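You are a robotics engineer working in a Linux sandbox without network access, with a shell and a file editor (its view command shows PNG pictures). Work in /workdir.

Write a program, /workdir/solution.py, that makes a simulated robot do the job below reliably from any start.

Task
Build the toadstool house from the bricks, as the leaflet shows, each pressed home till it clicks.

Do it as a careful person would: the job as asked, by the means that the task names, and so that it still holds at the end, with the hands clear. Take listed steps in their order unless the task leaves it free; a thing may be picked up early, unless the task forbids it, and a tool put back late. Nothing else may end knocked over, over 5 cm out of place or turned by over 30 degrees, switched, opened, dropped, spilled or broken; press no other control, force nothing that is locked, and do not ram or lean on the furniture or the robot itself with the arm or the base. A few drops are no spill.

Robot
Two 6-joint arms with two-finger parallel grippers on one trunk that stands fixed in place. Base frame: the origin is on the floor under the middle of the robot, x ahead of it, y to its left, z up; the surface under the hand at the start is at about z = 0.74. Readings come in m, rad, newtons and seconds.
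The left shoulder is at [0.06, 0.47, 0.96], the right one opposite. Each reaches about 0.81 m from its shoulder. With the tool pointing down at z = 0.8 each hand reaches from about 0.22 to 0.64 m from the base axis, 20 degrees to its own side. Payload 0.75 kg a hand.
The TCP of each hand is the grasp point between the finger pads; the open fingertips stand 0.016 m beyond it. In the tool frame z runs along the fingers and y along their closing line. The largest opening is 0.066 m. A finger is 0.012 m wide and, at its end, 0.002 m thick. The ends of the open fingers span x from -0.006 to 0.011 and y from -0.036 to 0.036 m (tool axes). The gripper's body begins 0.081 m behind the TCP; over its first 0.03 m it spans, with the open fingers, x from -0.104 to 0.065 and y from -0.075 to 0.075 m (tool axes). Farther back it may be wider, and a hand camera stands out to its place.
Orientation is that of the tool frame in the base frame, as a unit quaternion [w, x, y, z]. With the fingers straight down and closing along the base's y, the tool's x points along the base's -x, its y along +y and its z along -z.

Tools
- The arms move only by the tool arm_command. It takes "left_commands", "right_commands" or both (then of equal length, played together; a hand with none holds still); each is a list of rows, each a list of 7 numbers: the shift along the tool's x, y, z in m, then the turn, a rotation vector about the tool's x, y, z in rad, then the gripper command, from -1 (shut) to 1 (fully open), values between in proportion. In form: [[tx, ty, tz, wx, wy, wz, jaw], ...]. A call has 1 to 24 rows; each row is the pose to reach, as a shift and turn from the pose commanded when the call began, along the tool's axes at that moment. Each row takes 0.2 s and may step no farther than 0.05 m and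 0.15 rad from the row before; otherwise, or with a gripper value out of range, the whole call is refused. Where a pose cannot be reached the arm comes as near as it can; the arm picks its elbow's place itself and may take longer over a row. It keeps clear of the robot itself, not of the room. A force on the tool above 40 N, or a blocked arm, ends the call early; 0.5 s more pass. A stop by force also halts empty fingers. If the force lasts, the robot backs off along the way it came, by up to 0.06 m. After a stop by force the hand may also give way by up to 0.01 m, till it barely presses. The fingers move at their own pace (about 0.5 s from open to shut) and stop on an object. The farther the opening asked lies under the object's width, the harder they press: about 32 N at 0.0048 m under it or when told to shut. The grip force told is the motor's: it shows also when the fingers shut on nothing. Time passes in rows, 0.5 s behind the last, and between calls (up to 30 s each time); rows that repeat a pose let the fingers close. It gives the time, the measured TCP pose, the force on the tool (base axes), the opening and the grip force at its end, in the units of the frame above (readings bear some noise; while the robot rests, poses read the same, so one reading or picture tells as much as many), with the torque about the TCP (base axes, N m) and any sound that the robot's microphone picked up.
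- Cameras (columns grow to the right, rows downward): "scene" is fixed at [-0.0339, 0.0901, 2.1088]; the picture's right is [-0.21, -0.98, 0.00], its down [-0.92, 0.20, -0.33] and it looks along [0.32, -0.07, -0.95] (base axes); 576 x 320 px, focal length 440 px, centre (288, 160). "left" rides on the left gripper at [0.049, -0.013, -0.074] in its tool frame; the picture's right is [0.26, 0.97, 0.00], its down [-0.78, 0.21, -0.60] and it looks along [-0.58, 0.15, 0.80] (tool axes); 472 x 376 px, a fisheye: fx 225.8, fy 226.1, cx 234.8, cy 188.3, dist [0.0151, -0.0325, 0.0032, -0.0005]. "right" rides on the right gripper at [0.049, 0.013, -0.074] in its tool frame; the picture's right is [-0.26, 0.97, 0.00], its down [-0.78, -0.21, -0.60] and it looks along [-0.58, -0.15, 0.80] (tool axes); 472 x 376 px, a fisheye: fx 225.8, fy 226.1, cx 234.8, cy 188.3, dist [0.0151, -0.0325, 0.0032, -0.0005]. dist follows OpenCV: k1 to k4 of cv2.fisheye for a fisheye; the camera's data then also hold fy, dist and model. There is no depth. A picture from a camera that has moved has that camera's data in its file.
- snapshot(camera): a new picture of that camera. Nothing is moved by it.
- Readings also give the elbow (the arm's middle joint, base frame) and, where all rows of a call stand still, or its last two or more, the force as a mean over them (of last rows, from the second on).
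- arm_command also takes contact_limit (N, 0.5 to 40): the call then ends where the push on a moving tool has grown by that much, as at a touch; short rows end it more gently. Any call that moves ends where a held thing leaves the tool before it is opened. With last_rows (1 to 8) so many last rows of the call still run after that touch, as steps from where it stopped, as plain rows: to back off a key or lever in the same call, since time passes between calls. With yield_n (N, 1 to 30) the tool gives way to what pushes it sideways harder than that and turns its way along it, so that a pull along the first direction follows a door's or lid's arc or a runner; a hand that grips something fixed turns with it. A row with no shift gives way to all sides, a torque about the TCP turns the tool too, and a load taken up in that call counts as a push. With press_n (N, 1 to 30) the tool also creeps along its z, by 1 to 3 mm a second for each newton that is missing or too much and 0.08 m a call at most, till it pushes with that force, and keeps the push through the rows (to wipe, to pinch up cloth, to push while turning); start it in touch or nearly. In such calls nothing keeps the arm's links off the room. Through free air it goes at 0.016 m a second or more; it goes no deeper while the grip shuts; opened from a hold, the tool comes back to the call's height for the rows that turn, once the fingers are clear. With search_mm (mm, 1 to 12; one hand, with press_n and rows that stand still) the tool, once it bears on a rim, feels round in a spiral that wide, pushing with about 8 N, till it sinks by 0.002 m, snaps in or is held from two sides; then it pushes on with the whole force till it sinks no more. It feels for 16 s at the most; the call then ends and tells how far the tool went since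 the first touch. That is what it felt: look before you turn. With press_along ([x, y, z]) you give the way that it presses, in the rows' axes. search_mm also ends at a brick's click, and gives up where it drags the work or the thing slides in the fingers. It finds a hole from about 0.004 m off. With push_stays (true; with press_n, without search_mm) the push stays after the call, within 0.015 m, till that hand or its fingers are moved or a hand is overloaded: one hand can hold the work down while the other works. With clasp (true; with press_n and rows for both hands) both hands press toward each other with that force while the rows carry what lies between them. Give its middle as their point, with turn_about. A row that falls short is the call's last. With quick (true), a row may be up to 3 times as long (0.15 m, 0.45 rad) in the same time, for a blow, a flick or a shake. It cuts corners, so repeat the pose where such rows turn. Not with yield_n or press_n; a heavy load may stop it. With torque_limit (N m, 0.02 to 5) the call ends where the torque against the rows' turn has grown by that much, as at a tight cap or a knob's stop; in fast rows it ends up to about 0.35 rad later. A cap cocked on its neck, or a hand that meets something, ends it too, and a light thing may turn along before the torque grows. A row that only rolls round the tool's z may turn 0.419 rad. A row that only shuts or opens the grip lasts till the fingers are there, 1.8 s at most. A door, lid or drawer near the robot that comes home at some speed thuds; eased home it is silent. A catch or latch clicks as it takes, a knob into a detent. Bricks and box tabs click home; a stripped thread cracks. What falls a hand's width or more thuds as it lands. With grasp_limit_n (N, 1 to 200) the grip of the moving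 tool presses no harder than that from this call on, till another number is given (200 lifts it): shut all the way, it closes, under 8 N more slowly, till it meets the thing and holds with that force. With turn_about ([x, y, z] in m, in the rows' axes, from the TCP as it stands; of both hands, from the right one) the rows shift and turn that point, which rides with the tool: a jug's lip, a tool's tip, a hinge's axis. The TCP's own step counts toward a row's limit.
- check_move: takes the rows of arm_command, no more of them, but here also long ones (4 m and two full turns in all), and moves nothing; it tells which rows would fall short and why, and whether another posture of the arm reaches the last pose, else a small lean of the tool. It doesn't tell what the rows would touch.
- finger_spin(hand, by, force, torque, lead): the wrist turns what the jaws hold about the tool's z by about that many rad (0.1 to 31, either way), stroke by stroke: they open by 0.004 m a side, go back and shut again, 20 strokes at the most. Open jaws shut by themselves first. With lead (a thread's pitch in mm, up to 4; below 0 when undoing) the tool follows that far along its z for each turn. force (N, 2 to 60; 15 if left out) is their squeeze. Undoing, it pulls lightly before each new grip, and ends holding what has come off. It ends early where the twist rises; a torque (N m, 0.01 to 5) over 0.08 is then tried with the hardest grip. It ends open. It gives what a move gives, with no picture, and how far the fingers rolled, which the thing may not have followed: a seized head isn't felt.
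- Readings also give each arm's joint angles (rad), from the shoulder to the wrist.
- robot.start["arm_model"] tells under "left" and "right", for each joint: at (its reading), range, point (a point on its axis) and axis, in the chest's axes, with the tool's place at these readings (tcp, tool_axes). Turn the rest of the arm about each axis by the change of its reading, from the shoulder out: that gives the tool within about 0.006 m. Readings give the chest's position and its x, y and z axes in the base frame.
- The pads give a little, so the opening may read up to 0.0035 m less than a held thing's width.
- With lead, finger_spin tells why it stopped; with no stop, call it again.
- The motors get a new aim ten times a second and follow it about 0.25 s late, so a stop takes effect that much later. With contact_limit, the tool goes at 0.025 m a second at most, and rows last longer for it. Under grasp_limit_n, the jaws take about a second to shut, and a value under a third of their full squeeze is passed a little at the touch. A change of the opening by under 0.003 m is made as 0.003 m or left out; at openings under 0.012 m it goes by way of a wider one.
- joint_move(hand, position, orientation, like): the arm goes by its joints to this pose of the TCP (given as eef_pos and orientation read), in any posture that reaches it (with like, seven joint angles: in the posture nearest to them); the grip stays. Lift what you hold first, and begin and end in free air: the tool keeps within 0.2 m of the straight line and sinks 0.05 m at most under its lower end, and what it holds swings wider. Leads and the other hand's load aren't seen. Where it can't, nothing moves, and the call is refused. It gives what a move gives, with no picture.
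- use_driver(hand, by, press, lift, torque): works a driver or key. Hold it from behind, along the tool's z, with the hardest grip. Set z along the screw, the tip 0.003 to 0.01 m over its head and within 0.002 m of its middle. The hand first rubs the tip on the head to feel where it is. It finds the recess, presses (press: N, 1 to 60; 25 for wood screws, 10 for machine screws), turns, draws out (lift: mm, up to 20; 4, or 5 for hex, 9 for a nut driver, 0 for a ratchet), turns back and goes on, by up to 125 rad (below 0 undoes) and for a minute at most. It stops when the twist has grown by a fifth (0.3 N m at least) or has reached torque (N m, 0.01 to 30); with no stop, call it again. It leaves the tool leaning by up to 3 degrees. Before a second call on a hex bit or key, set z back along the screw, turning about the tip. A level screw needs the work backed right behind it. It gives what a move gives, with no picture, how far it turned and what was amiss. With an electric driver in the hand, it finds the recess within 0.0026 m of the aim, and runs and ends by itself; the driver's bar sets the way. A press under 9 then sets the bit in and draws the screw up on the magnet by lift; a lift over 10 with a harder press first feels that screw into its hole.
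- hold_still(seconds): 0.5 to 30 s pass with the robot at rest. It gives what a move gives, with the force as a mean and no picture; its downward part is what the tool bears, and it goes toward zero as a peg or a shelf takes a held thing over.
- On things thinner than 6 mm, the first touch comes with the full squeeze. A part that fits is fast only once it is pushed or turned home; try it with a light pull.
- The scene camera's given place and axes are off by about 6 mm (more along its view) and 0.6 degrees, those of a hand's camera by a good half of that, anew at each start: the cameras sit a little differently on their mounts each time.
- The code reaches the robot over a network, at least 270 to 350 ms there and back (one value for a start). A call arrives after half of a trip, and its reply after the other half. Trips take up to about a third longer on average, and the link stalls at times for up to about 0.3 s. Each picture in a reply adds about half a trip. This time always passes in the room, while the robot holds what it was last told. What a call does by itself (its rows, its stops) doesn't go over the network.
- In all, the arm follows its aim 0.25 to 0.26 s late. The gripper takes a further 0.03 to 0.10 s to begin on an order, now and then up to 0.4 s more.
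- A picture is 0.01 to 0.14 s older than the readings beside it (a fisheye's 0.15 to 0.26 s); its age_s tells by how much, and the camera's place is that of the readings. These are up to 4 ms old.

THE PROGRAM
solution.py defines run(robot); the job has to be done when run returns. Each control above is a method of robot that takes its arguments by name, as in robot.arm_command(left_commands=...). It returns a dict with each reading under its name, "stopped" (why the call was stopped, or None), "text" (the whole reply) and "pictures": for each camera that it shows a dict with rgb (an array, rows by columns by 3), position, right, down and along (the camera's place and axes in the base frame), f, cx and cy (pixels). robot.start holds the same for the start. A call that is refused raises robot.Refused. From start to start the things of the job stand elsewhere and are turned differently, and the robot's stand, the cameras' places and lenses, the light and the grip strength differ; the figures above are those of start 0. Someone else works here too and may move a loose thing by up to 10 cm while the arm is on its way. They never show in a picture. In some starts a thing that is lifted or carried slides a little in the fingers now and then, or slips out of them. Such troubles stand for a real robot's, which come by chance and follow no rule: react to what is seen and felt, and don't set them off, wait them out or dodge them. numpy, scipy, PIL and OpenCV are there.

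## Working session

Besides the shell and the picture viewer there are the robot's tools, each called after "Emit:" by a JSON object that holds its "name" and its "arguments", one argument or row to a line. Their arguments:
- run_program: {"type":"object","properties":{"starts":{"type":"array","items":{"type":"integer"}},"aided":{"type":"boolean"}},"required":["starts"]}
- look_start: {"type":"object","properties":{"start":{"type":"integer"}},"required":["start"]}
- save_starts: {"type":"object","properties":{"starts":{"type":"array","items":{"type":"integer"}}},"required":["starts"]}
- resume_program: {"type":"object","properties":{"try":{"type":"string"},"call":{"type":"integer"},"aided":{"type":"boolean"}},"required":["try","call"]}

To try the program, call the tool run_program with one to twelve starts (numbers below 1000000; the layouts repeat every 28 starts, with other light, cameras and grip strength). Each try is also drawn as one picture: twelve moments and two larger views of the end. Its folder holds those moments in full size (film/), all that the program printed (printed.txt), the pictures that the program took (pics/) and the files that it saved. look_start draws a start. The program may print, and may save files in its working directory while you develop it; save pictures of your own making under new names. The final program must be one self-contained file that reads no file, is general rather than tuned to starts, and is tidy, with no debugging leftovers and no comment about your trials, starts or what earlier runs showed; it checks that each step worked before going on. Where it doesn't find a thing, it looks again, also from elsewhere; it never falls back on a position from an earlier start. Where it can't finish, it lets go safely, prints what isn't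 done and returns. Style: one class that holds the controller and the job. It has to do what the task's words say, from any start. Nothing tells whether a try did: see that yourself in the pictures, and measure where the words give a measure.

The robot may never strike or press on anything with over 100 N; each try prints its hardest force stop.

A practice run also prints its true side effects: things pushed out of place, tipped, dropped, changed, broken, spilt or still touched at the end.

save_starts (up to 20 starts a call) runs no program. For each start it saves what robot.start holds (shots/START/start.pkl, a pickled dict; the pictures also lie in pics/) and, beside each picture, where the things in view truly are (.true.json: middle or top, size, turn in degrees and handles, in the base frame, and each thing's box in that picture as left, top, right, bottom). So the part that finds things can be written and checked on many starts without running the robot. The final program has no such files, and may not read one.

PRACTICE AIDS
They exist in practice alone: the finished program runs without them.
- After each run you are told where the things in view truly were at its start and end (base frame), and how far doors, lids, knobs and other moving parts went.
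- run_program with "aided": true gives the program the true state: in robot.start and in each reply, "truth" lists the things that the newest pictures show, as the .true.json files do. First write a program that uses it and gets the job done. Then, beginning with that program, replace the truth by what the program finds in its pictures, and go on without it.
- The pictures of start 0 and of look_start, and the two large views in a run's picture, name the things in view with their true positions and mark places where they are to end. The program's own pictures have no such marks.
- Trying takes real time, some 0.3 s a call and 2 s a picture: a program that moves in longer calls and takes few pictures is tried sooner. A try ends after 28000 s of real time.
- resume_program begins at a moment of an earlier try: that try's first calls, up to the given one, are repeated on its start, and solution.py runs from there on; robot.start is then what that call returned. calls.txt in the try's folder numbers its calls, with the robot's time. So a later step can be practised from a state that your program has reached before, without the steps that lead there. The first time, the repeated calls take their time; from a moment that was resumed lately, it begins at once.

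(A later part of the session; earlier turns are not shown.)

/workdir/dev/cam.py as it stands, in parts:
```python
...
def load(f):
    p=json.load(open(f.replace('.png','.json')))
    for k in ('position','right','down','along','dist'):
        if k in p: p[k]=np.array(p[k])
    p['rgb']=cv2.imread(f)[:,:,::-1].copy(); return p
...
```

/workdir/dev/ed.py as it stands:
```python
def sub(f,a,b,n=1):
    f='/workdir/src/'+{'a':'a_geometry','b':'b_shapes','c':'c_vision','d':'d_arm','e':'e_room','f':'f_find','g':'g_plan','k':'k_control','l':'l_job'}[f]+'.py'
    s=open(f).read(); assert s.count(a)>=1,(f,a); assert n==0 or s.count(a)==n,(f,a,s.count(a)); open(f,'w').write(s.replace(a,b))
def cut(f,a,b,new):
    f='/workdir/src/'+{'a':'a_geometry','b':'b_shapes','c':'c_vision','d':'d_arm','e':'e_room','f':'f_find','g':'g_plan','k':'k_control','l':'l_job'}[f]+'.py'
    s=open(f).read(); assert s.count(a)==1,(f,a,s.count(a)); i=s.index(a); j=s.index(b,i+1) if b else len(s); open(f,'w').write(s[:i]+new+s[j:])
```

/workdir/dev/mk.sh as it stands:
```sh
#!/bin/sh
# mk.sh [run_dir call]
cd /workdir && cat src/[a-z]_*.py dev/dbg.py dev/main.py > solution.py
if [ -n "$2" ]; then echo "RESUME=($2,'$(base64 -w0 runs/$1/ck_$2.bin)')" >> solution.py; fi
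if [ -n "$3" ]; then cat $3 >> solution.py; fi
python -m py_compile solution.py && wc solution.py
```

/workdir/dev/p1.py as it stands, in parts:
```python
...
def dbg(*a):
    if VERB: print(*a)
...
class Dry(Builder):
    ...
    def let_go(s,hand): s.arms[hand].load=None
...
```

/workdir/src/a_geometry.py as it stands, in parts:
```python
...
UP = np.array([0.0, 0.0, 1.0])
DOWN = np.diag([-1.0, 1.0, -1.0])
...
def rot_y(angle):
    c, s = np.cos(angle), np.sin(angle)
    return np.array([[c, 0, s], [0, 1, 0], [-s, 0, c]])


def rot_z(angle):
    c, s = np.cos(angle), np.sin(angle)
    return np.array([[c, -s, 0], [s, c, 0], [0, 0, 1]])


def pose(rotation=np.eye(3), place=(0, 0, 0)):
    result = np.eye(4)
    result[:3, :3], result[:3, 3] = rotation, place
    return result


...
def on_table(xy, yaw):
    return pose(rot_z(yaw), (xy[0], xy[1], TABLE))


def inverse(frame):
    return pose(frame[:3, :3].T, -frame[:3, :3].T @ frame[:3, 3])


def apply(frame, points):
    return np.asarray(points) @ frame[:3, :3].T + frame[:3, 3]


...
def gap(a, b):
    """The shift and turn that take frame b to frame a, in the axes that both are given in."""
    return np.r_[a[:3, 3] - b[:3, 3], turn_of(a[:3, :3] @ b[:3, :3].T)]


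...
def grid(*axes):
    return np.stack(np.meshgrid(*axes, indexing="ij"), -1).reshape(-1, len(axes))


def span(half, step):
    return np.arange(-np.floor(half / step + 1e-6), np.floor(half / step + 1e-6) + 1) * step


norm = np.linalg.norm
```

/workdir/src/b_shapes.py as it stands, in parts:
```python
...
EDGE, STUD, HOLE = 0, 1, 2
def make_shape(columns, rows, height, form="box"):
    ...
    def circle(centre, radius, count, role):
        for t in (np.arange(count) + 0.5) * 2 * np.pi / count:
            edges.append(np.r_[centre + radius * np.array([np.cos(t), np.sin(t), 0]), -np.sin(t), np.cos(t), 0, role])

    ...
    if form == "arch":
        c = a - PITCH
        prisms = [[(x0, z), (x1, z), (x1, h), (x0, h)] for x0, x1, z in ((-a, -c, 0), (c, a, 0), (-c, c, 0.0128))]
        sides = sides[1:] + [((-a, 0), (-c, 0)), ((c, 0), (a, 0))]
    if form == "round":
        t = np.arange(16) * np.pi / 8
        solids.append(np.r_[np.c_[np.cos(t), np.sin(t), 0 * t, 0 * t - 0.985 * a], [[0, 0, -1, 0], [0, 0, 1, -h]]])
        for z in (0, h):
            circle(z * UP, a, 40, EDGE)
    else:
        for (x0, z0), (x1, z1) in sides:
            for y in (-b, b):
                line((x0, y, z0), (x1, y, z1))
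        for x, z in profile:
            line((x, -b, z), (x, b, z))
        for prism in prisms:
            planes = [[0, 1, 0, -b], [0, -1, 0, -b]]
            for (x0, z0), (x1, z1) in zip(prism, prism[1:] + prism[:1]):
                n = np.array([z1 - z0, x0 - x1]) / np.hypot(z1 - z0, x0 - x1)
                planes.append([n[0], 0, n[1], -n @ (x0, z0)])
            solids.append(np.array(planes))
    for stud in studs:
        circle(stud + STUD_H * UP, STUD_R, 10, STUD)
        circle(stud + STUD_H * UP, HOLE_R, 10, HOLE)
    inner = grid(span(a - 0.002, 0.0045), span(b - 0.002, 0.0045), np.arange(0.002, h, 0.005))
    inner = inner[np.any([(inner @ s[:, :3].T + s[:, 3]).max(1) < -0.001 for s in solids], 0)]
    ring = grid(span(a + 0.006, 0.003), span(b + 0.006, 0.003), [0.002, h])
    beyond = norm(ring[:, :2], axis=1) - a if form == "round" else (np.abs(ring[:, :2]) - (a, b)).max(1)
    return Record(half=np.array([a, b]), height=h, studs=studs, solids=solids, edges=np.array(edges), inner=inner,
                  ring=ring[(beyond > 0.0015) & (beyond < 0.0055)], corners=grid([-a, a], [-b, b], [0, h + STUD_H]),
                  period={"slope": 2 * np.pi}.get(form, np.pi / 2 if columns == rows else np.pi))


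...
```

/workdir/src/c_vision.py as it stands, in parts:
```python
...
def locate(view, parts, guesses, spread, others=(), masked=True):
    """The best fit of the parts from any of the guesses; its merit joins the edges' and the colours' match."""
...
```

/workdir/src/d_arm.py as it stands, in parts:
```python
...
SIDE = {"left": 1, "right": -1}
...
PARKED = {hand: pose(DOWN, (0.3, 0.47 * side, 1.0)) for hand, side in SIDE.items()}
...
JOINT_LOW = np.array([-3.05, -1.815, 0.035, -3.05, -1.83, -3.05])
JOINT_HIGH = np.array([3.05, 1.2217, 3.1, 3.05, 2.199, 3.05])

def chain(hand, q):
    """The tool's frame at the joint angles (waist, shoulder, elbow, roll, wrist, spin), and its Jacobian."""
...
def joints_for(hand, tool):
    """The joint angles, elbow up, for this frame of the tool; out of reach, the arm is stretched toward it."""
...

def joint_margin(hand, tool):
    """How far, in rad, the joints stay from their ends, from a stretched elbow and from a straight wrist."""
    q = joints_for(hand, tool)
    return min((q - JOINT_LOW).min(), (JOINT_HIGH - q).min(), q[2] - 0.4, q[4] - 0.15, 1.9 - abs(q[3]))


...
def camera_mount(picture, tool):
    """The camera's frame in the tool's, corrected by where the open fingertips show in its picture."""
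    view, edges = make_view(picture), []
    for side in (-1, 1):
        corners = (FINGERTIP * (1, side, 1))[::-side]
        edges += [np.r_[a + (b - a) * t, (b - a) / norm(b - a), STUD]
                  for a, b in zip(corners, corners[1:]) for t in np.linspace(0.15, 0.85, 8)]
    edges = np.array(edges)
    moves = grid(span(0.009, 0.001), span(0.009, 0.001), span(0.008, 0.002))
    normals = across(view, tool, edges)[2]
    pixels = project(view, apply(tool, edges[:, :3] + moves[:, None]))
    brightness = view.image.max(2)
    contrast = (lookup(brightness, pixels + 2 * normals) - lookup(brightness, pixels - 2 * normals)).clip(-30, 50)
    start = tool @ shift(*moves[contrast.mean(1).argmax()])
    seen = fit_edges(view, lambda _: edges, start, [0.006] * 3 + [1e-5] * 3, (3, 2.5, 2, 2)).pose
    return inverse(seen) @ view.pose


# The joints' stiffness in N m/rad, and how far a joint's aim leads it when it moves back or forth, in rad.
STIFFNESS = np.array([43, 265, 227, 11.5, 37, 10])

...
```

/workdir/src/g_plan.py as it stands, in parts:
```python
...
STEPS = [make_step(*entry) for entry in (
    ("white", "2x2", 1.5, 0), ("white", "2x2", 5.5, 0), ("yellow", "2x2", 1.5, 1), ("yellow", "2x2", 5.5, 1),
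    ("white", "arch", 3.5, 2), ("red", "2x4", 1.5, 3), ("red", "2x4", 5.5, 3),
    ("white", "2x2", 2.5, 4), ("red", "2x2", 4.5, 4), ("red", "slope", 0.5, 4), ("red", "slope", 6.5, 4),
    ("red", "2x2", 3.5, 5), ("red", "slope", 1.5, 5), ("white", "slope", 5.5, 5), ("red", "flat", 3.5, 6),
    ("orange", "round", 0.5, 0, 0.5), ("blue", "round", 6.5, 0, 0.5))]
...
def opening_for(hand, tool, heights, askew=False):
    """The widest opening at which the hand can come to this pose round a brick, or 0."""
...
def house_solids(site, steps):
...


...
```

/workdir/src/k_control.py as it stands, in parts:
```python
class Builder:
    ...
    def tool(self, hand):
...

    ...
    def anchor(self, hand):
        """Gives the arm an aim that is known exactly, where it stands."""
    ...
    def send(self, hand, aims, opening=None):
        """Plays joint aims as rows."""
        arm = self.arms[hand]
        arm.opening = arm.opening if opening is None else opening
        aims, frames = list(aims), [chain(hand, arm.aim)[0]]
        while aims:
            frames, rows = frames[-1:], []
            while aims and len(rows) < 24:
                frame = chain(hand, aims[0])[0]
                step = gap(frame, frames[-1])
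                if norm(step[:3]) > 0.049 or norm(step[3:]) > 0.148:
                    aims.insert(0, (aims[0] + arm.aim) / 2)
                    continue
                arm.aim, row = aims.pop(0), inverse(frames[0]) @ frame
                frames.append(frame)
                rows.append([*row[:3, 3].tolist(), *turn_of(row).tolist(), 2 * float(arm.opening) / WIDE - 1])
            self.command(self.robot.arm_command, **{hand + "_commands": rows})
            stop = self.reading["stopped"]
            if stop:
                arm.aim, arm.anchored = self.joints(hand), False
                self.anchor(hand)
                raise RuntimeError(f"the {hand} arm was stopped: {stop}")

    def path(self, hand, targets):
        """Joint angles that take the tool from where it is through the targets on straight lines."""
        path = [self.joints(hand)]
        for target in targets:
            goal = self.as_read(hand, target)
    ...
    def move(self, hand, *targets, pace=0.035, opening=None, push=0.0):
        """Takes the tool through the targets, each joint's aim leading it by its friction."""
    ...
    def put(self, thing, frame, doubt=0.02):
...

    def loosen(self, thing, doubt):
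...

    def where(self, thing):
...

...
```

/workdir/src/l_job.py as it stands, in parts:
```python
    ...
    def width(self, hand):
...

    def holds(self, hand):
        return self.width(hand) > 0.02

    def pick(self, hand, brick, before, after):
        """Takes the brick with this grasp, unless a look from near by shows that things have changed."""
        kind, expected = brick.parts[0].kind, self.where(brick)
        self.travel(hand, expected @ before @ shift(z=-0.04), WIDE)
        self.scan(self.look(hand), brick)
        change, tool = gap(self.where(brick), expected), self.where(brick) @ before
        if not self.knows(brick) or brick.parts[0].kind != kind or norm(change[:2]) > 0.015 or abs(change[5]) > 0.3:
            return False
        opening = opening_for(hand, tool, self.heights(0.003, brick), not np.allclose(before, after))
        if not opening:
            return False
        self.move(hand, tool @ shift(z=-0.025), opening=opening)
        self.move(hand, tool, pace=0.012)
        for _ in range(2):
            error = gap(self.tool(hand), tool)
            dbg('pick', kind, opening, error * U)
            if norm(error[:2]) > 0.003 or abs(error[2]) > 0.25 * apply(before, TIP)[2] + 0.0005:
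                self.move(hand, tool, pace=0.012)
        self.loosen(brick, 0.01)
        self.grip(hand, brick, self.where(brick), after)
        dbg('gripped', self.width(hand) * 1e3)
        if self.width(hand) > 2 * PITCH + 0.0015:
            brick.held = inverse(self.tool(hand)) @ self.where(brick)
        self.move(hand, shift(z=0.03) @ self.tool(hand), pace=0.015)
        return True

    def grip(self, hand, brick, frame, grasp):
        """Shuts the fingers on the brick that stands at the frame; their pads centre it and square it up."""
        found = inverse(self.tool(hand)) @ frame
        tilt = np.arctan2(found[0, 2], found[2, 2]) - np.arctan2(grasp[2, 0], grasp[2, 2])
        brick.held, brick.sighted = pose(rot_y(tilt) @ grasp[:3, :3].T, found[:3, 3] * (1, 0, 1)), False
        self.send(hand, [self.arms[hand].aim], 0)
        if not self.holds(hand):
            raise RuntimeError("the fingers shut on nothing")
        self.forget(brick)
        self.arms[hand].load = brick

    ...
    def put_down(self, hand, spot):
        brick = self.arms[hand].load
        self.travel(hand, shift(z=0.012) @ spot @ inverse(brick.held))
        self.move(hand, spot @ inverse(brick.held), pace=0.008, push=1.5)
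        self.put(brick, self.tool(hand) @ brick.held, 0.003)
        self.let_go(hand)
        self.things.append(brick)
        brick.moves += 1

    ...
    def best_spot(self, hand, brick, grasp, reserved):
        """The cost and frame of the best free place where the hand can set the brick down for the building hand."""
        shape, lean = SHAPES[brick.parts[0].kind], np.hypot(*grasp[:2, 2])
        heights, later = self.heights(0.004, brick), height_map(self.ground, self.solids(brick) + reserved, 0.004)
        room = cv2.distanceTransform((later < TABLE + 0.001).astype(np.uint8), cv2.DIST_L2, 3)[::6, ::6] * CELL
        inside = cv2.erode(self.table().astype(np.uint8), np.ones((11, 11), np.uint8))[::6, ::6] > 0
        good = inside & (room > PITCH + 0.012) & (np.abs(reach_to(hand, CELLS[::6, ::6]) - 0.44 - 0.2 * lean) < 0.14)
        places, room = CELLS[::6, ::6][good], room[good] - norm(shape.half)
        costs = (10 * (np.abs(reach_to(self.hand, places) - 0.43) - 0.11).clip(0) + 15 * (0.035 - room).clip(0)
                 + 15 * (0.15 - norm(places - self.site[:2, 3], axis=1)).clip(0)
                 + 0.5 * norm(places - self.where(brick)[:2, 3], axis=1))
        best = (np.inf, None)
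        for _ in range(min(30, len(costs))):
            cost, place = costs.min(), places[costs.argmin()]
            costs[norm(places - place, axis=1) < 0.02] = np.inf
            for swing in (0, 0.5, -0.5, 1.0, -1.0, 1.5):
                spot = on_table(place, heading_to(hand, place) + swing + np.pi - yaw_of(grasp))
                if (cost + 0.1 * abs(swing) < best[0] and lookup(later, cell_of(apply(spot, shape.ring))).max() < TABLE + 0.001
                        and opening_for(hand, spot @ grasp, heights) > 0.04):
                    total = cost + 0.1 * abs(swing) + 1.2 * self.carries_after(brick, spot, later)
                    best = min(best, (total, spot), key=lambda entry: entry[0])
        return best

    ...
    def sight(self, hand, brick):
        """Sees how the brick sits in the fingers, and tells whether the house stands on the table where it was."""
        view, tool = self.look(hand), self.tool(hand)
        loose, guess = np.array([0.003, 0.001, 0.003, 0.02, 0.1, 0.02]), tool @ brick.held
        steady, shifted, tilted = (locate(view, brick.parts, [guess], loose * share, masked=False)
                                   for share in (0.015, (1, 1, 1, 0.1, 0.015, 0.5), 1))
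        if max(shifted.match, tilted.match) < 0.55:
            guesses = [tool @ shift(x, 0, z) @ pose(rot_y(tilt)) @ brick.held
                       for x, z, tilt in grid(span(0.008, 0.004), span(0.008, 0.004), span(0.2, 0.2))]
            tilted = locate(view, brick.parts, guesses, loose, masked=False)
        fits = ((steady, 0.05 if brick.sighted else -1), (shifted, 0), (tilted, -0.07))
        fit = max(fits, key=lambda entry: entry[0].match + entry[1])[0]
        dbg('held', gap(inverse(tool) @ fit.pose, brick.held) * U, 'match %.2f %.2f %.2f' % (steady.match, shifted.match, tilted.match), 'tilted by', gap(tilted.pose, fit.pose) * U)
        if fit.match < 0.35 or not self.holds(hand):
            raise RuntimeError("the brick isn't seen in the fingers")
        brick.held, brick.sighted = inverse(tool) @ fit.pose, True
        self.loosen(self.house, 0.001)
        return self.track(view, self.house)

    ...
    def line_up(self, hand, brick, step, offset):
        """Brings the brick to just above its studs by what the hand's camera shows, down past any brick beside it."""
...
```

```bash
cd /workdir; sed -n 330,620p src/l_job*; cat dev/dbg.py dev/main.py dev/p1.py
```

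```text
    def expect_house(self, seen):
        if not seen:
            self.forget(self.house)
            raise RuntimeError("the house isn't where it was")

    def slot(self, step, height=0.0, aside=0.0):
        return self.where(self.house) @ step.pose @ shift(aside, 0, height)

    def height(self, hand, held, step):
        """How far the frame that rides with the tool is above the step's slot."""
        return (self.tool(hand) @ held)[2, 3] - self.slot(step)[2, 3]

    def clicked(self):
        return self.clicks >= self.clicks_due

    def push_home(self, hand, held, step, hardest, stuck=0.0026):
        """Comes down and presses ever harder till the frame held clicks into the slot; gives up where it stays up or slips."""
        push, before = 7, self.clicks
        self.loosen(self.house, 0.003)
        try:
            self.lower(hand, self.height(hand, held, step) - 0.0035, push)
            start, landed = self.joints(hand), self.tool(hand) @ held
            while True:
                dbg('TRY' if push == 7 else 'press', round(push), gap(inverse(self.slot(step)) @ self.tool(hand) @ held, np.eye(4)) * U * 10, self.reading[hand + '_wrist_force'])
                height, drift = self.height(hand, held, step), norm(gap(self.tool(hand) @ held, landed)[:2])
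                if height > 0.0022:
                    self.clicks_due = max(self.clicks_due, self.clicks + 1)
                more = min(6, hardest - push, (FORCE_LIMIT - norm(self.reading[hand + "_wrist_force"])) / 2)
                astray = height < -0.0018 or (height > stuck and push > 18) or (height > 0.002 and drift > 0.0015)
                if (self.clicked() and self.clicks > before) or astray or more < 1.5:
                    break
                push += more
                self.press(hand, start, push)
        except RuntimeError as stop:
            print(f"While pressing: {stop}")
        self.rest(hand)

    def sits(self, hand, brick, step):
        """Whether the brick has taken hold of its studs: it has clicked or sunk onto them, or the house comes up with it."""
        if self.height(hand, brick.held, step) < 0.0022:
            if self.clicked():
                return True
            seen = self.sight(hand, brick)
            error = gap(self.tool(hand) @ brick.held, self.slot(step))
            dbg('sunk', error * U)
            if seen and norm(error[:3]) < 0.0018 and norm(error[3:]) < 0.05:
                return True
        touch = self.tool(hand)
        self.move(hand, shift(z=0.0085 - self.height(hand, brick.held, step)) @ touch, pace=0.006)
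        if self.sight(hand, brick):
            self.clicks_due = self.clicks + 1
            return False
        dbg('LIFTED')
        self.move(hand, touch, pace=0.004, push=4)
        return True

    def line_up(self, hand, brick, step, offset):
        """Brings the brick to just above its studs by what the hand's camera shows, down past any brick beside it."""
        error = gap(self.tool(hand) @ brick.held, self.slot(step))
        if norm(error[:3]) > 0.012 or norm(error[3:5]) > 0.02:
            reach = SHAPES[step.kind].half[0] + 0.001
            aside = 0.0025 * any(abs(apart[2]) < 0.001 and norm(apart[:2]) < reach + SHAPES[p.kind].half[0]
                                 for p in self.house.parts for apart in [gap(p.pose, step.pose)])
            self.check_grip(brick, step)
            self.travel(hand, self.slot(step, 0.032, aside) @ inverse(brick.held))
            self.expect_house(self.sight(hand, brick))
            self.check_grip(brick, step)
            way = [self.slot(step, 0.028, aside), self.slot(step, 0.012, aside), self.slot(step, 0.0075)]
            self.move(hand, *way @ inverse(brick.held), pace=0.01)
            self.expect_house(self.sight(hand, brick))
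        self.settle(hand, brick.held, self.slot(step, 0.004) @ pose(place=offset))

    @staticmethod
    def check_grip(brick, step):
        grasp = inverse(brick.held)
        turned = min(norm(gap(grasp, wanted)[3:]) for wanted in step.grasps)
        if turned > 0.16 or apply(grasp, TIP)[2] < finger_height(step.kind) - 0.0045:
            raise RuntimeError("the brick has shifted in the fingers")

    def fit_on(self, hand, step, lined_up=False):
        """Sets the brick held onto its studs and presses it home; one that doesn't go on is lifted and tried again."""
        brick = self.arms[hand].load
        for attempt in range(10):
            if attempt or not lined_up:
                self.line_up(hand, brick, step, 0.0005 * (attempt > 2) * rot_z(2.4 * attempt)[:, 0])
            self.push_home(hand, brick.held, step, 25 if step.pose[2, 3] < BRICK_H else 35, 0.0026 + 0.0003 * attempt)
            if self.sits(hand, brick, step):
                self.house.parts = self.house.parts + [step]
                return self.let_go(hand)
        raise RuntimeError("the brick doesn't go onto its studs")

    def seen_home(self, hand, step):
        """Whether the hand's camera shows the step's brick down on its seat."""
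        above = self.slot(step, 0.012) @ building_grasp(hand, self.where(self.house), step)[0] @ shift(z=-0.03)
        if norm(gap(self.tool(hand), above)[:3]) > 0.05:
            self.travel(hand, above, WIDE)
        view = self.look(hand)
        self.loosen(self.house, 0.003)
        self.expect_house(self.track(view, self.house))
        others = house_solids(self.where(self.house), [p for p in self.house.parts if p is not step])
        fit = locate(view, [part(step.kind, step.colour)], [self.slot(step, height) for height in (0, 0.002, 0.004)],
                     [5e-5, 5e-5, 0.002, 0.001, 0.001, 0.001], others)
        dbg('seat', gap(fit.pose, self.slot(step)) * U, 'match %.2f col %.2f n %d' % (fit.match, fit.colour, fit.count))
        return bool(fit.match > 0.4 and gap(fit.pose, self.slot(step))[2] < 0.0015)

    def thumb(self, hand, step, along):
        """Presses on the brick's studs with the fingertips; tells whether they found it down on its seat."""
        lower = [p for p in self.house.parts if abs(p.pose[2, 3] - step.pose[2, 3]) > 0.001 and p is not step]
        heights = height_map(self.ground, self.solids(self.house) + house_solids(self.where(self.house), lower), 0.002)
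        point = (along * (SHAPES[step.kind].half[0] - PITCH), 0)
        ways = [(pair, touch) for heading, lean in step.ways for pair in stud_pairs(step.kind, heading, point, 240)[:4]
                for touch in [touch_on(hand, self.slot(step), pair, [lean], heights)] if touch is not None]
        if not ways:
            return False
        pair, touch = min(ways, key=lambda way: way[0].cost + 0.3 * norm(
            (joints_for(hand, self.slot(step) @ way[1]) - self.joints(hand))[[3, 5]]))
        held = inverse(touch) @ shift(z=-0.001)
        self.travel(hand, self.slot(step, 0.035) @ touch, WIDE)
        self.expect_house(self.track(self.look(hand), self.house))
        self.move(hand, self.slot(step, 0.02) @ touch, opening=pair.opening)
        self.move(hand, self.slot(step, 0.008) @ touch, pace=0.008)
        self.settle(hand, held, self.slot(step, 0.002), 0.0007)
        dbg('THUMB', step.colour, step.kind, pair.place * 1e3, round(pair.heading, 2), round(pair.opening, 4))
        self.push_home(hand, held, step, 40, 0.003)
        felt = bool(abs(self.height(hand, held, step)) < 0.0015)
        dbg('thumbed', self.clicked(), self.height(hand, held, step) * 1e3)
        self.move(hand, self.slot(step, 0.015) @ touch, pace=0.012)
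        self.move(hand, self.slot(step, 0.035) @ touch, opening=WIDE)
        return felt

    def make_sure(self, hand, step):
        """Thumbs the brick till it has clicked and is seen or felt home; without a click, it must be seen and felt so."""
        seen, felt = self.seen_home(hand, step), False
        for along in (0, 0.6, -0.6):
            if self.clicked() and (seen or felt):
                return True
            felt = self.thumb(hand, step, along)
            seen = self.seen_home(hand, step)
        return self.clicked() + seen + felt >= 2

    def take_back(self, hand, step):
        """Grips the step's brick again where it lies on its studs."""
        grasp = building_grasp(hand, self.where(self.house), step)[0]
        dbg('AGAIN')
        self.travel(hand, self.slot(step, 0.03) @ grasp, 0.042)
        self.move(hand, self.slot(step, 0.0035) @ grasp, pace=0.008)
        self.house.parts = self.house.parts[:-1]
        self.grip(hand, self.new_thing([part(step.kind, step.colour)], self.slot(step)), self.slot(step, 0.0035), grasp)

    def find(self, wanted):
        """Looks again for all that has got lost, and makes sure of the base plate and the part wanted."""
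        def lacking():
            return not self.knows(self.house) or not any(alike(wanted, thing.parts[0]) for thing in self.things)

        if lacking() or len(self.missing()) > self.unfound:
            self.survey()
        if lacking():
            raise RuntimeError(f"the {wanted.colour} {wanted.kind} isn't found" if self.knows(self.house) else "the base plate isn't found")

    def hemmed_in(self, brick):
        """Whether the house, grown up to this brick's turn, would leave the hands no easy grasp of it."""
        kind, frame = brick.parts[0].kind, self.where(brick)
        turns = [index for index, step in enumerate(STEPS) if alike(step, brick.parts[0])]
        if norm(gap(frame, self.site)[:2]) > 0.25 or not turns or turns[-1] < self.done or brick.moves > 2:
            return False
        grown = height_map(self.ground, house_solids(self.site, STEPS[:turns[-1]]), 0.006 if brick.moves else 0.012)
        return not any(brick.moves or (grasp.risk == 0 and grasp.lean < 0.8)
                       for hand in SIDE for grasp in ways_to_take(hand, kind, frame, grown))

    def fetch(self, step):
        """Gets the step's brick into the building hand, and first the base plate and other bricks to where they serve."""
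        for _ in range(20):
            self.find(step)
            if self.hand is None or not can_build(self.hand, self.where(self.house), self.steps_left(), self.ground, 0.02):
                self.scene()
                self.site_house()
                continue
            self.site = self.where(self.house)
            fitting = [brick for brick in self.bricks() if alike(step, brick.parts[0])]
            fitting.sort(key=lambda brick: norm(gap(self.where(brick), self.site)[:2])
                         + reach_to(self.hand, self.where(brick)[:3, 3]).clip(0.57))
            grasps = [self.direct_grasp(step.kind, self.where(brick), step, self.heights(0.004, brick)) for brick in fitting]
            brick, grasp = next(((b, g) for b, g in zip(fitting, grasps) if g is not None), (fitting[0], None))
            if any(self.bring(other, house_solids(self.site, STEPS)) for other in self.bricks()
                   if other is not brick and self.hemmed_in(other)):
                continue
            if grasp is None:
                self.make_room(brick)
            elif self.pick(self.hand, brick, grasp, grasp):
                wanted = inverse(building_grasp(self.hand, self.site, step)[0])
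                brick.held = min(twins(step.kind, brick.held), key=lambda held: norm(gap(held, wanted)))
                return
        raise RuntimeError("the brick can't be fetched")

    def add_brick(self, step):
        """Does one step of the leaflet; a brick that isn't found home is taken hold of and fitted anew."""
        if self.house.parts[-1] is step:
            self.find(BASE)
        else:
            self.fetch(step)
            self.clicks_due = self.clicks + 1
            self.fit_on(self.hand, step)
        for _ in range(2):
            if self.make_sure(self.hand, step):
                return
            self.take_back(self.hand, step)
            self.fit_on(self.hand, step, lined_up=True)
        raise RuntimeError("the brick doesn't stay home")

    def firm_up(self):
        """Presses once more on all that is on top, so that a brick that has popped loose clicks home again."""
        self.popped = False
        for step, along in ((STEPS[-3], 1), (STEPS[-3], -1), (STEPS[-2], 0), (STEPS[-1], 0)):
            self.find(BASE)
            self.clicks_due = max(self.clicks + 1, len(STEPS))
            self.thumb(self.hand, step, along)

    def recover(self):
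        """Frees both hands after a mishap; a brick that is still held is set down."""
        for hand, arm in self.arms.items():
            if arm.load and not self.holds(hand):
                arm.load = None
            if self.tool(hand)[2, 3] < TABLE + 0.2:
                self.rest(hand, None if arm.load else max(arm.opening, 0.042))
                self.move(hand, shift(z=0.035) @ self.tool(hand), pace=0.012)
            if arm.load:
                if not self.knows(self.house):
                    self.survey()
                spot = self.best_spot(hand, arm.load, inverse(arm.load.held), house_solids(self.where(self.house), STEPS))[1]
                self.put_down(hand, self.where(arm.load) if spot is None else spot)

    def prepare(self):
        """Finds how each hand's camera sits, by the fingertips against the brightest of three backgrounds."""
        for hand, arm in self.arms.items():
            picture, tool = self.robot.start["pictures"][hand], reading_pose(self.robot.start, hand)
            images = [picture["rgb"]]
            self.anchor(hand)
            for _ in range(2):
                self.move(hand, shift(-0.03, 0.075 * SIDE[hand]) @ self.tool(hand), opening=WIDE)
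                images.append(self.picture(hand)["rgb"])
            arm.mount = camera_mount(dict(picture, rgb=np.max(images, 0)), tool)
            dbg('mount', gap(arm.mount, inverse(tool) @ given_pose(picture)) * U)

    def attempt(self, *actions):
        """Does the actions in turn; tells whether that went without a mishap."""
        try:
            for action in actions:
                action()
        except (RuntimeError, ValueError) as mishap:
            print(f"With {self.done} of {len(STEPS)} bricks built in: {mishap}")
            dbg('MISHAP', mishap, traceback.format_exc() if isinstance(mishap, ValueError) else '')
            return False
        return True

    def persist(self, action):
        """Does the action, anew after each mishap, a few times at most; tells whether it got through."""
        return self.attempt(action) or any(self.attempt(self.recover, action) for _ in range(5))

    def build(self):
        for step in STEPS[self.done:]:
            dbg('STEP', self.done + 1, step.colour, step.kind, self.reading['time_s'], 'clicks', self.clicks, ckpt(self))
            if not self.persist(lambda: self.add_brick(step)):
                break
            self.done += 1
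        dbg('FINAL', self.popped, self.clicks, ckpt(self))
        for _ in range(2):
            if self.done == len(STEPS) and (self.popped or self.clicks < len(STEPS)):
                self.persist(self.firm_up)
        self.attempt(self.recover)
        for hand in SIDE:
            self.attempt(lambda: self.park(hand))
        if self.done < len(STEPS):
            print("Not built in: " + ", ".join(f"{step.colour} {step.kind}" for step in STEPS[self.done:]))
        elif self.clicks < len(STEPS):
            print("The house stands, but not every brick was heard to click home.")
        else:
            print("The house is built.")


import pickle,time,base64,zlib,traceback
np.set_printoptions(precision=1,suppress=True,linewidth=220)
U=np.array([1e3]*3+[57.3]*3); LOG=[]; TXT=open('trace.txt','w'); NCALL=[0]; RESUME=None
def dbg(*a): print('%d|'%NCALL[0],*a,file=TXT,flush=True)
def show(M): return str(M[:3,3]*1e3)+' '+str(np.degrees(turn_of(M)))
def ckpt(b):
    open('ck_%d.bin'%NCALL[0],'wb').write(zlib.compress(pickle.dumps({k:v for k,v in vars(b).items() if k not in('robot','reading')}))); return ''
class Spy:
    def __init__(s,r): s.r=r; s.b=None; s.start=r.start; s.Refused=r.Refused; s.truth=r.start.get('truth')
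    def __getattr__(s,name):
        def f(**k):
            r=getattr(s.r,name)(**k); NCALL[0]+=1
            if name!='snapshot' and s.b: LOG.append((NCALL[0],{h:(r[h+'_joint angles'],r[h+'_eef_pos'],r[h+'_orientation'],r[h+'_wrist_force'],r[h+'_gripper_width'],None if s.b.arms[h].aim is None else list(s.b.arms[h].aim)) for h in SIDE}))
            if r.get('truth'): s.truth=r['truth']
            if r['stopped'] or r.get('heard'): dbg('**',name,r['stopped'],r.get('heard'))
            return r
        return f


def run(robot):
    b=Builder(Spy(robot)); b.robot.b=b
    try:
        if RESUME:
            NCALL[0]=RESUME[0]; vars(b).update(pickle.loads(zlib.decompress(base64.b64decode(RESUME[1]))))
        else:
            b.prepare()
        b.build()
    finally:
        pickle.dump(LOG,open('log.pkl','wb'))
exec(open('dev/lib.py').read())
U=np.array([1e3]*3+[57.3]*3); ALL=pickle.load(open('dev/layouts.pkl','rb'))
def dbg(*a):
    if VERB: print(*a)
VERB=len(sys.argv)==2
class Dry(Builder):
    """Planner only: motions are teleports."""
    def survey(s,near=None): pass
    def missing(s): return []
    def scene(s): pass
    def pick(s,hand,brick,before,grasp): s.forget(brick); s.sk+=not np.allclose(before,grasp); brick.held=inverse(grasp); s.arms[hand].load=brick; return True
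    def put_down(s,hand,spot): b=s.arms[hand].load; s.put(b,spot); b.moves+=1; s.things.append(b); s.arms[hand].load=None; s.n[0]+=1
    def slide(s,hand,thing,goal,way): s.n[1+(thing is s.house)]+=1; s.d+=(thing is s.house)*norm(gap(goal,s.where(thing))[:2]); s.put(thing,goal)
    def fit_on(s,hand,step): s.house.parts=s.house.parts+[step]; s.arms[hand].load=None
    def make_sure(s,hand,step): return True
    def let_go(s,hand): s.arms[hand].load=None
for st in map(int,sys.argv[1:]):
    start=pickle.load(open(f'shots/{st}/start.pkl','rb')); b=Dry(Record(start=start)); b.n=[0,0,0]; b.d=0; b.sk=0; t0=time.time()
    b.leaflet=find_leaflet(make_view(start['pictures']['scene'])); b.ground=ground_with(b.leaflet); T=list(ALL[st]); rng=np.random.default_rng(st)
    for s_ in STEPS:
        if sum(t[:2]==(s_.colour,s_.kind) for t in T)<sum(alike(s_,x) for x in STEPS):
            while True:
                xy=np.array([t[2] for t in T]); p=xy[rng.integers(len(xy))]*0.5+xy[rng.integers(len(xy))]*0.5+rng.normal(0,0.02,2)
                if all(norm(p-t[2])>0.035+norm(SHAPES[t[1]].half) for t in T): break
            T.append((s_.colour,s_.kind,p,rng.uniform(0,6)))
    for c,k,xy,yaw in T:
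        t=b.house if k=='base' else b.new_thing([part(k,c)],np.eye(4)); b.put(t,on_table(xy,yaw)); t.sure=True; b.things.append(t)
    b.spread+=[p for k,f in b.solids() for p in apply(f,SHAPES[k].corners)[:,:2]]
    try:
        for step in STEPS:
            dbg('STEP',step.colour,step.kind); b.add_brick(step); b.done+=1
        res='ok'
    except RuntimeError as e: res=str(e)
    print(st,res,b.hand,b.where(b.house)[:2,3]*1e3,'r %.2f'%reach_to(b.hand or 'left',b.where(b.house)[:3,3]),'relay/drag/slide',b.n,'skew',b.sk,'%.2f'%b.d,'t %.0f'%(time.time()-t0),flush=True)
```

```bash
cd /workdir; cat > /tmp/fix1.py <<'EOF'
exec(open('dev/ed.py').read())
sub('d',"JOINT_HIGH = np.array([3.05, 1.2217, 3.1, 3.05, 2.199, 3.05])",
"JOINT_HIGH = np.array([3.05, 1.2217, 2.62, 3.05, 2.199, 3.05])\nCHEST, CHEST_FACING = np.array([0.179, 0, 0.833]), rot_y(-0.4)[:, 0]")
sub('d','''def joint_margin(hand, tool):
    """How far, in rad, the joints stay from their ends, from a stretched elbow and from a straight wrist."""
    q = joints_for(hand, tool)
    return min((q - JOINT_LOW).min(), (JOINT_HIGH - q).min(), q[2] - 0.4, q[4] - 0.15, 1.9 - abs(q[3]))
''','''def body_margin(tool):
    """How far the rim of the gripper's body stays from the slanted plane that the robot keeps clear before its trunk."""
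    return CHEST_FACING @ (apply(tool, -0.078 * UP) - CHEST) - 0.078 * norm(np.cross(CHEST_FACING, tool[:3, 2]))


def joint_margin(hand, tool):
    """How far, in rad, the joints stay from their ends, a stretched elbow, a straight wrist and the trunk."""
    q = joints_for(hand, tool)
    return min((q - JOINT_LOW).min(), (JOINT_HIGH - q).min(), q[2] - 0.4, q[4] - 0.15, 1.9 - abs(q[3]),
               6 * (body_margin(tool) - 0.012))
''')
sub('d',"STIFFNESS = np.array([43, 265, 227, 11.5, 37, 10])","STIFFNESS = np.array([43, 265, 227, 37, 37, 10])")
EOF
python /tmp/fix1.py; cat dev/lib.py | head -30; python - <<'EOF'
exec(open('/workdir/dev/lib.py').read())
n=np.array([np.cos(.4),0,np.sin(.4)]); print(CHEST_FACING,n)
for x in (0.253,0.3):
  t=pose(DOWN,(x,0,0.75)); z=t[:3,2]
  print(body_margin(t), n@(t[:3,3]-0.078*z-(0,0,0.833))-0.078*np.sqrt(1-(n@z)**2)-0.165)
for h in SIDE: print(joint_margin(h,PARKED[h]), body_margin(PARKED[h]), joints_for(h,PARKED[h]))
EOF
```

```text
import os,glob,pickle,json,time,sys
open('/tmp/all_%d.py'%os.getpid(),'w').write(_s:=''.join(open(_f).read() for _f in sorted(glob.glob('/workdir/src/[a-z]_*.py')))); exec(compile(_s,'/tmp/all_%d.py'%os.getpid(),'exec'))
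np.set_printoptions(precision=1,suppress=True,linewidth=200)
def overlay(view,items,z=2,box=None,text=''):
    im=cv2.resize(view.lens['rgb'][:,:,::-1],None,fx=z,fy=z,interpolation=cv2.INTER_CUBIC).copy()
    for it in items:
        parts,frame=it[:2]; others=it[2] if len(it)>2 else (); masked=it[3] if len(it)>3 else True
        e=visible_edges(view,parts,frame,others,masked)
        if len(e)==0: continue
        P,uv,n=across(view,frame,e); off,tr=edge_offsets(view,uv,n,e[:,6],1.5)
        for q,o,t in zip(uv,off,tr):
            q=((q+0.5)*z-0.5).round().astype(int); cv2.circle(im,tuple(map(int,q)),1 if z>2 else 0,(255,255,0) if abs(o)<0.8 and t>0.3 else (255,0,255),-1)
    if box is not None: im=im[max(0,int(box[1]))*z:int(box[3])*z,max(0,int(box[0]))*z:int(box[2])*z].copy()
    if text: cv2.putText(im,text,(2,12),0,0.42,(0,0,0),3); cv2.putText(im,text,(2,12),0,0.42,(0,255,255),1)
    return im
def sheet(ims,f,cols=4):
    h=max(i.shape[0] for i in ims); w=max(i.shape[1] for i in ims); W=np.zeros((h*((len(ims)+cols-1)//cols),w*cols,3),np.uint8)
    for k,i in enumerate(ims): W[k//cols*h:k//cols*h+i.shape[0],k%cols*w:k%cols*w+i.shape[1]]=i
    cv2.imwrite(f,W)
def show(M): return str(M[:3,3]*1e3)+' '+str(np.degrees(turn_of(M)))
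KIND={'base plate':'base','two-by-two brick':'2x2','two-by-four brick':'2x4','building plate':'flat','sloped':'slope','arch':'arch','round':'round','leaflet':'leaflet'}
def kind_of(t): return t['name'].split()[0],[v for k,v in KIND.items() if k in t['name']][0]
import zlib
from PIL import Image
def load_pic(path):
    d=json.load(open(path[:-4]+'.json')); d['rgb']=np.array(Image.open(path).convert('RGB')); return d
def load_ck(run,call): return Record(**pickle.loads(zlib.decompress(open(f'/workdir/runs/{run}/ck_{call}.bin','rb').read())))
def pics_of(run):
    snaps=[int(l.split()[0]) for l in open(f'/workdir/runs/{run}/calls.txt') if 'snapshot' in l]
    pics=[p for p in sorted(glob.glob(f'/workdir/runs/{run}/pics/*.png'),key=lambda p:int(p.split('/')[-1].split('_')[0])) if not p.split('/')[-1].startswith('000_')]
[0.9 0.  0.4] [0.9 0.  0.4]
-0.005631335687554778 -0.005761417761038362
0.03765853103058081 0.0375284489570972
0.47095721697167825 0.1350131166077435 [ 0.  -0.4  2.1  0.   1.4  0. ]
0.47095721697167825 0.1350131166077435 [ 0.  -0.4  2.1  0.   1.4  0. ]
```

```bash
cd /workdir; grep -h -o "out of reach[^\"]\{0,260\}" -r runs/017_start1/ 2>/dev/null | head -5; ls runs | head -80; ls runs/017_start1 | head -20; grep -c . runs/017_start1/calls.txt; sed -n 1,5p runs/017_start1/calls.txt | cut -c1-400
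```

```text
out of reach, the arm is stretched toward it.
003_start14
004_start0
005_start0
006_start14
007_start16
008_start16
009_start16
010_start16
010_start19
010_start22
011_start22
013_start1
013_start11
013_start12
013_start18
013_start20
013_start24
013_start3
013_start7
014_start20
014_start3
015_start1
015_start11
015_start12
015_start20
015_start22
015_start24
015_start3
015_start7
016_start0
016_start11
016_start12
016_start18
016_start2
016_start21
016_start24
016_start26
016_start3
016_start7
017_start1
017_start10
017_start13
017_start14
017_start2
017_start24
017_start26
017_start4
017_start5
017_start6
017_start8
017_start9
018_start5
019_start5
020_start5
021_start0
022_start4
023_start4
024_start4
calls.txt
ck_10.bin
ck_118.bin
ck_146.bin
ck_197.bin
ck_232.bin
ck_259.bin
ck_301.bin
ck_322.bin
ck_370.bin
ck_396.bin
ck_416.bin
ck_832.bin
ck_98.bin
film
film.png
log.pkl
pics
printed.txt
solution.py
835
1 0.9 s joint_move
2 2.8 s arm_command
3 3.2 s snapshot
4 5.2 s arm_command
5 5.5 s snapshot
```

```bash
cd /workdir; cat > /tmp/fix2.py <<'EOF'
exec(open('dev/ed.py').read())
sub('k','''                raise RuntimeError(f"the {hand} arm was stopped: {stop}")
''','''                raise RuntimeError(f"the {hand} arm was stopped: {stop}")
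            if "out of reach" in self.reading["text"]:
                dbg('CLIPPED', self.reading["text"][:400])
                self.anchor(hand)
                frames = [chain(hand, arm.aim)[0]]
''')
sub('l','''        self.loosen(brick, 0.01)
        self.grip(hand, brick, self.where(brick), after)
''','''        self.loosen(brick, 0.01)
        if norm(gap(self.tool(hand), tool)[:3]) > 0.007:
            raise RuntimeError("the fingers don't get round the brick")
        self.grip(hand, brick, self.where(brick), after)
''')
sub('l','''        if not self.holds(hand):
            raise RuntimeError("the fingers shut on nothing")
''','''        if not self.holds(hand):
            raise RuntimeError("the fingers haven't got hold of the brick")
''')
sub('l',"return self.width(hand) > 0.02\n","return self.width(hand) > 0.027\n")
sub('l','''        self.move(hand, spot @ inverse(brick.held), pace=0.008, push=1.5)
        self.put(brick, self.tool(hand) @ brick.held, 0.003)
        self.let_go(hand)
''','''        for _ in range(2):
            self.move(hand, spot @ inverse(brick.held), pace=0.008, push=1.5)
            dbg('put', gap(self.tool(hand) @ brick.held, spot) * U)
            if gap(self.tool(hand) @ brick.held, spot)[2] < 0.005:
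                break
        else:
            raise RuntimeError("the brick doesn't get down to the table")
        self.put(brick, self.tool(hand) @ brick.held, 0.003)
        self.let_go(hand)
''')
sub('l','''                 + 15 * (0.15 - norm(places - self.site[:2, 3], axis=1)).clip(0)
''','''                 + 15 * (0.15 - norm(places - self.site[:2, 3], axis=1)).clip(0) + 15 * (0.3 - places[:, 0]).clip(0)
''')
sub('l','''                        and opening_for(hand, spot @ grasp, heights) > 0.04):''','''                        and joint_margin(hand, spot @ grasp) > 0.05 and opening_for(hand, spot @ grasp, heights) > 0.04):''')
sub('l','''                spot = self.best_spot(hand, arm.load, inverse(arm.load.held), house_solids(self.where(self.house), STEPS))[1]
''','''                below = on_table(self.tool(hand)[:2, 3], 0)
                reserved = house_solids(self.where(self.house), STEPS) + [("base", below)]
                spot = self.best_spot(hand, arm.load, inverse(arm.load.held), reserved)[1]
''')
sub('b','''            circle(z * UP, a, 40, EDGE)''','''            circle(z * UP, a, 40, EDGE)''')
EOF
python /tmp/fix2.py; export OMP_NUM_THREADS=1 OPENBLAS_NUM_THREADS=1; (python dev/p1.py 0 1 2 3 4 5 6 7 8 9 10 11 12 13 > /tmp/pa.txt 2>&1 &  python dev/p1.py 14 15 16 17 18 19 20 21 22 23 24 25 26 27 > /tmp/pb.txt 2>&1; wait); cat /tmp/pa.txt /tmp/pb.txt
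```

```text
0 ok right [ 440. -100.] r 0.53 relay/drag/slide [10, 0, 1] skew 0 0.11 t 5
1 ok right [ 400. -120.] r 0.49 relay/drag/slide [10, 0, 1] skew 0 0.05 t 4
2 ok left [460. 180.] r 0.49 relay/drag/slide [9, 0, 1] skew 0 0.19 t 4
3 ok left [480. 200.] r 0.50 relay/drag/slide [8, 0, 1] skew 0 0.18 t 4
4 ok left [460. 120.] r 0.53 relay/drag/slide [8, 0, 1] skew 0 0.07 t 4
5 ok left [414.  56.] r 0.54 relay/drag/slide [10, 0, 0] skew 0 0.00 t 5
6 ok right [ 420. -100.] r 0.52 relay/drag/slide [8, 0, 1] skew 0 0.16 t 6
7 ok left [460. 120.] r 0.53 relay/drag/slide [10, 0, 1] skew 1 0.05 t 4
8 ok left [400.  80.] r 0.52 relay/drag/slide [10, 0, 1] skew 1 0.12 t 9
9 ok left [420.  80.] r 0.53 relay/drag/slide [9, 0, 1] skew 0 0.04 t 5
10 ok left [397. 103.] r 0.50 relay/drag/slide [10, 0, 0] skew 0 0.00 t 6
11 ok left [420. 180.] r 0.46 relay/drag/slide [11, 0, 1] skew 0 0.18 t 5
12 ok left [440. 160.] r 0.49 relay/drag/slide [12, 0, 1] skew 0 0.16 t 4
13 ok left [520. 300.] r 0.49 relay/drag/slide [8, 0, 1] skew 0 0.24 t 4
14 ok left [460. 120.] r 0.53 relay/drag/slide [10, 0, 1] skew 0 0.09 t 5
15 ok right [ 460. -120.] r 0.53 relay/drag/slide [9, 0, 1] skew 0 0.14 t 4
16 ok left [400.  60.] r 0.53 relay/drag/slide [8, 0, 1] skew 0 0.20 t 5
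17 ok right [ 500. -200.] r 0.52 relay/drag/slide [10, 0, 1] skew 0 0.18 t 4
18 ok right [ 480. -140.] r 0.53 relay/drag/slide [17, 1, 1] skew 1 0.15 t 10
19 ok right [ 440. -120.] r 0.52 relay/drag/slide [12, 0, 1] skew 0 0.06 t 7
20 ok left [396. 280.] r 0.39 relay/drag/slide [9, 0, 0] skew 0 0.00 t 4
21 ok left [540. 240.] r 0.53 relay/drag/slide [11, 0, 1] skew 0 0.15 t 4
22 ok left [420.  80.] r 0.53 relay/drag/slide [9, 0, 1] skew 0 0.11 t 6
23 ok left [440. 180.] r 0.48 relay/drag/slide [6, 0, 1] skew 0 0.24 t 4
24 ok left [560. 280.] r 0.53 relay/drag/slide [13, 0, 1] skew 3 0.24 t 31
25 ok right [ 480. -140.] r 0.53 relay/drag/slide [10, 0, 1] skew 0 0.08 t 5
26 ok left [435.  72.] r 0.55 relay/drag/slide [10, 1, 0] skew 0 0.00 t 4
27 ok left [400.  60.] r 0.53 relay/drag/slide [8, 0, 1] skew 0 0.12 t 7
```

```bash
cd /workdir; cat > /tmp/fix3.py <<'EOF'
exec(open('dev/ed.py').read())
sub('b','''    inner = grid(span(a - 0.002''','''    edges = np.array(edges)
    edges[:, :3] *= 0.992 if form == "round" else 1
    inner = grid(span(a - 0.002''')
sub('b',"edges=np.array(edges), inner","edges=edges, inner")
sub('l','''        steady, shifted, tilted = (locate(view, brick.parts, [guess], loose * share, masked=False)
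                                   for share in (0.015, (1, 1, 1, 0.1, 0.015, 0.5), 1))
''','''        shares = (0.015, (1, 1, 1, 0.1, 0.015, 0.5), 1)
        start = guess if brick.sighted else locate(view, brick.parts, [guess], loose * shares[1], masked=False).pose
        steady, shifted, tilted = (locate(view, brick.parts, [start], loose * share, masked=False) for share in shares)
''')
sub('l','''        for attempt in range(10):
            if attempt or not lined_up:
                self.line_up(hand, brick, step, 0.0005 * (attempt > 2) * rot_z(2.4 * attempt)[:, 0])
''','''        for attempt, ahead in enumerate((0, 0.002, -0.002, 0, 0.003, -0.003, 0, 0.001, -0.001, 0)):
            if attempt or not lined_up:
                leaning = inverse(brick.held)[:3, 2] * (1, 1, 0)
                self.line_up(hand, brick, step, ahead * leaning + 0.0005 * (attempt > 2) * rot_z(2.4 * attempt)[:, 0])
''')
EOF
python /tmp/fix3.py; dev/mk.sh 017_start4 519; python dev/tries.py all 017 | grep round | head -60
```

```text
  1779  11462 262325 solution.py
13 567 16 orange round 0 n 5 [-0.  -0.2] -> [0.2 0.2 0.  0.5 0.3] [8, 12, 17, 24] [2.5, -0.2, -1.0, -1.6] 3 
13 591 17 blue round 0 n 3 [ 0.  -0.2] -> [ 0.  -0.9 -0.  -0.4 -0.2] [9, 16, 21] [2.5, -0.4, -0.9] 2 
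14 562 16 orange round 0 n 11 [-0.7  0. ] -> [-1.2  1.9  0.7  0.2 -0.6] [13, 16, 19] [3.5, 3.1, 2.6] None 
14 579 16 orange round 1 n 7 [ 0.2 -0.1] -> [ 0.3  0.1  0.2 -0.1 -0.7] [12, 17, 22, 29] [2.5, 2.2, 2.0, 1.8] None 
14 598 16 orange round 2 n 8 [-0.3 -0.5] -> [ 0.8  0.7  0.5 -0.2 -0.2] [10, 16, 20, 27] [1.8, -0.8, -1.1, -1.9] 3 
14 638 17 blue round 0 n 9 [ 0.1 -0.1] -> [-0.1 -0.5 -0.7 -0.1 -0.1] [12, 15, 24, 30] [1.9, -0.8, -1.0, -1.6] 3 
2 550 16 orange round 0 n 11 [ 0.5 -0.5] -> [-0.8  0.3  0.3  0.4 -0.3] [9, 17, 23] [3.6, 4.0, 3.7] None 
2 570 16 orange round 1 n 10 [-0.2 -0.2] -> [ 0.2  0.6  0.2 -0.5 -0.2] [8, 15] [2.5, -0.9] 1 
2 601 17 blue round 0 n 2 [0.3 0.3] -> [ 1.3 -0.3 -0.7 -0.  -0.6] [10, 18, 23] [3.6, 3.3, 3.0] None 
2 620 17 blue round 1 n 9 [0.5 0.1] -> [ 1.3 -0.8  0.6  0.9 -0.4] [10, 18] [3.6, 3.4] None 
2 634 17 blue round 2 n 5 [ 0.3 -0. ] -> [-0.2 -0.5 -0.2  0.2 -0.2] [8, 15, 24, 29] [2.4, -0.7, -1.0, -1.9] 3 
24 552 16 orange round 0 n 6 [ 0.4 -0.1] -> [-0.1  1.4 -0.1  0.2 -0.1] [7, 13] [2.5, -0.9] 1 
24 572 17 blue round 0 n 4 [0.1 0. ] -> [ 0.  -0.4  0.6 -0.  -0.2] [7, 15] [2.4, -0.8] 1 
26 602 16 orange round 0 n 3 [-0.2 -0.1] -> [ 0.4  0.9 -0.8 -0.4  0.1] [8, 16] [0.9, -2.1] 1 
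26 623 17 blue round 0 n 4 [-0.1 -0.3] -> [ 0.3 -0.8  0.4 -0.1  0.4] [8, 15] [2.1, -1.0] 1 
4 534 16 orange round 0 n 3 [0.  0.4] -> [-0.4 -0.2  0.2 -0.3  0.2] [10, 15] [2.8, -0.3] 1 
4 552 17 blue round 0 n 2 [ 0.2 -0.2] -> [-0.5 -0.1  0.4  0.3  0.2] [11, 16, 27, 30, 31] [2.8, 0.5, 0.3, 0.3, 0.3] None 
4 579 17 blue round 1 n 3 [0.4 0.2] -> [ 0.2 -0.3 -0.1  0.7  0.3] [10, 16, 26, 31] [3.1, 0.5, 0.3, 0.2] None 
4 609 17 blue round 2 n 7 [-0.3  0.1] -> [-0.1 -0.1  0.1  0.2  0.2] [12, 16, 25, 31] [2.7, 0.2, 0.1, -0.0] None 
4 644 17 blue round 3 n 11 [ 1.1 -0.1] -> [-0.6 -1.7 -0.8  0.8 -0.4] [14, 15, 25, 26] [2.7, -0.9, -1.1, -1.9] None 
4 671 17 blue round 4 n 6 [ 0.2 -0.1] -> [ 0.1 -0.5 -0.7  0.9  0.1] [12, 17, 25, 28] [3.6, 1.0, 0.9, 0.2] None 
4 698 17 blue round 5 n 4 [0.4 0.4] -> [ 0.4 -0.4  0.1  0.2  0.1] [14, 17, 23] [3.1, 3.1, 3.0] None 
4 710 17 blue round 6 n 2 [-0.1  0.2] -> [ 0.3 -0.3 -0.5  0.1 -0. ] [13, 17] [2.2, -0.9] 1 
6 624 16 orange round 0 n 10 [0.  0.2] -> [-0.7 -1.1 -0.2  0.3  0.1] [11, 21, 22, 31] [3.9, 3.7, -0.2, -0.7] 3 
6 648 17 blue round 0 n 4 [-0.   0.5] -> [0.4 0.8 0.2 0.  0.1] [11, 19, 23, 28] [2.9, 2.5, 2.4, 1.9] None 
6 662 17 blue round 1 n 8 [0.2 0. ] -> [-0.4  0.8 -0.7 -0.1  0.7] [8, 13] [2.3, -1.1] 1 
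8 694 16 orange round 0 n 5 [ 0.4 -0.3] -> [-0.8  0.8  0.3 -0.2  0.4] [9, 14] [3.2, 2.4] None 
8 707 16 orange round 1 n 5 [ 0.3 -0.3] -> [-0.9  1.7  0.8 -0.2  0.6] [10, 10, 17, 23] [2.6, -0.2, -0.9, -1.7] 3 
8 729 17 blue round 0 n 4 [-0.1  0.3] -> [ 0.5 -0.8 -0.5  0.2  0.5] [6, 12, 21, 24] [2.9, -0.6, -1.6, -3.3] None 
8 765 17 blue round 1 n 11 [ 0.1 -0.6] -> [-0.1 -1.4 -1.7  0.8  0.3] [6, 14, 26, 29] [3.7, 0.9, 0.6, 0.4] None 
8 791 17 blue round 2 n 3 [-0.  -0.4] -> [ 0.2 -1.  -0.6  0.8  0.1] [8, 14, 23, 23] [3.4, 0.4, -0.2, -1.4] None 
8 826 17 blue round 3 n 11 [ 0.2 -0.7] -> [ 0.6 -0.5 -1.8  0.9  0.6] [7, 10, 18] [4.1, 1.3, -1.0] 2 
9 645 16 orange round 0 n 3 [-0.1 -0. ] -> [ 0.1  0.3  0.2 -0.   0.5] [10, 12, 24] [3.4, -0.7, -1.4] 2 
9 667 17 blue round 0 n 5 [-0.5 -0. ] -> [-0.3  0.4 -0.1  0.1  0.2] [7, 9, 19] [3.0, 0.0, -0.7] 2 
```

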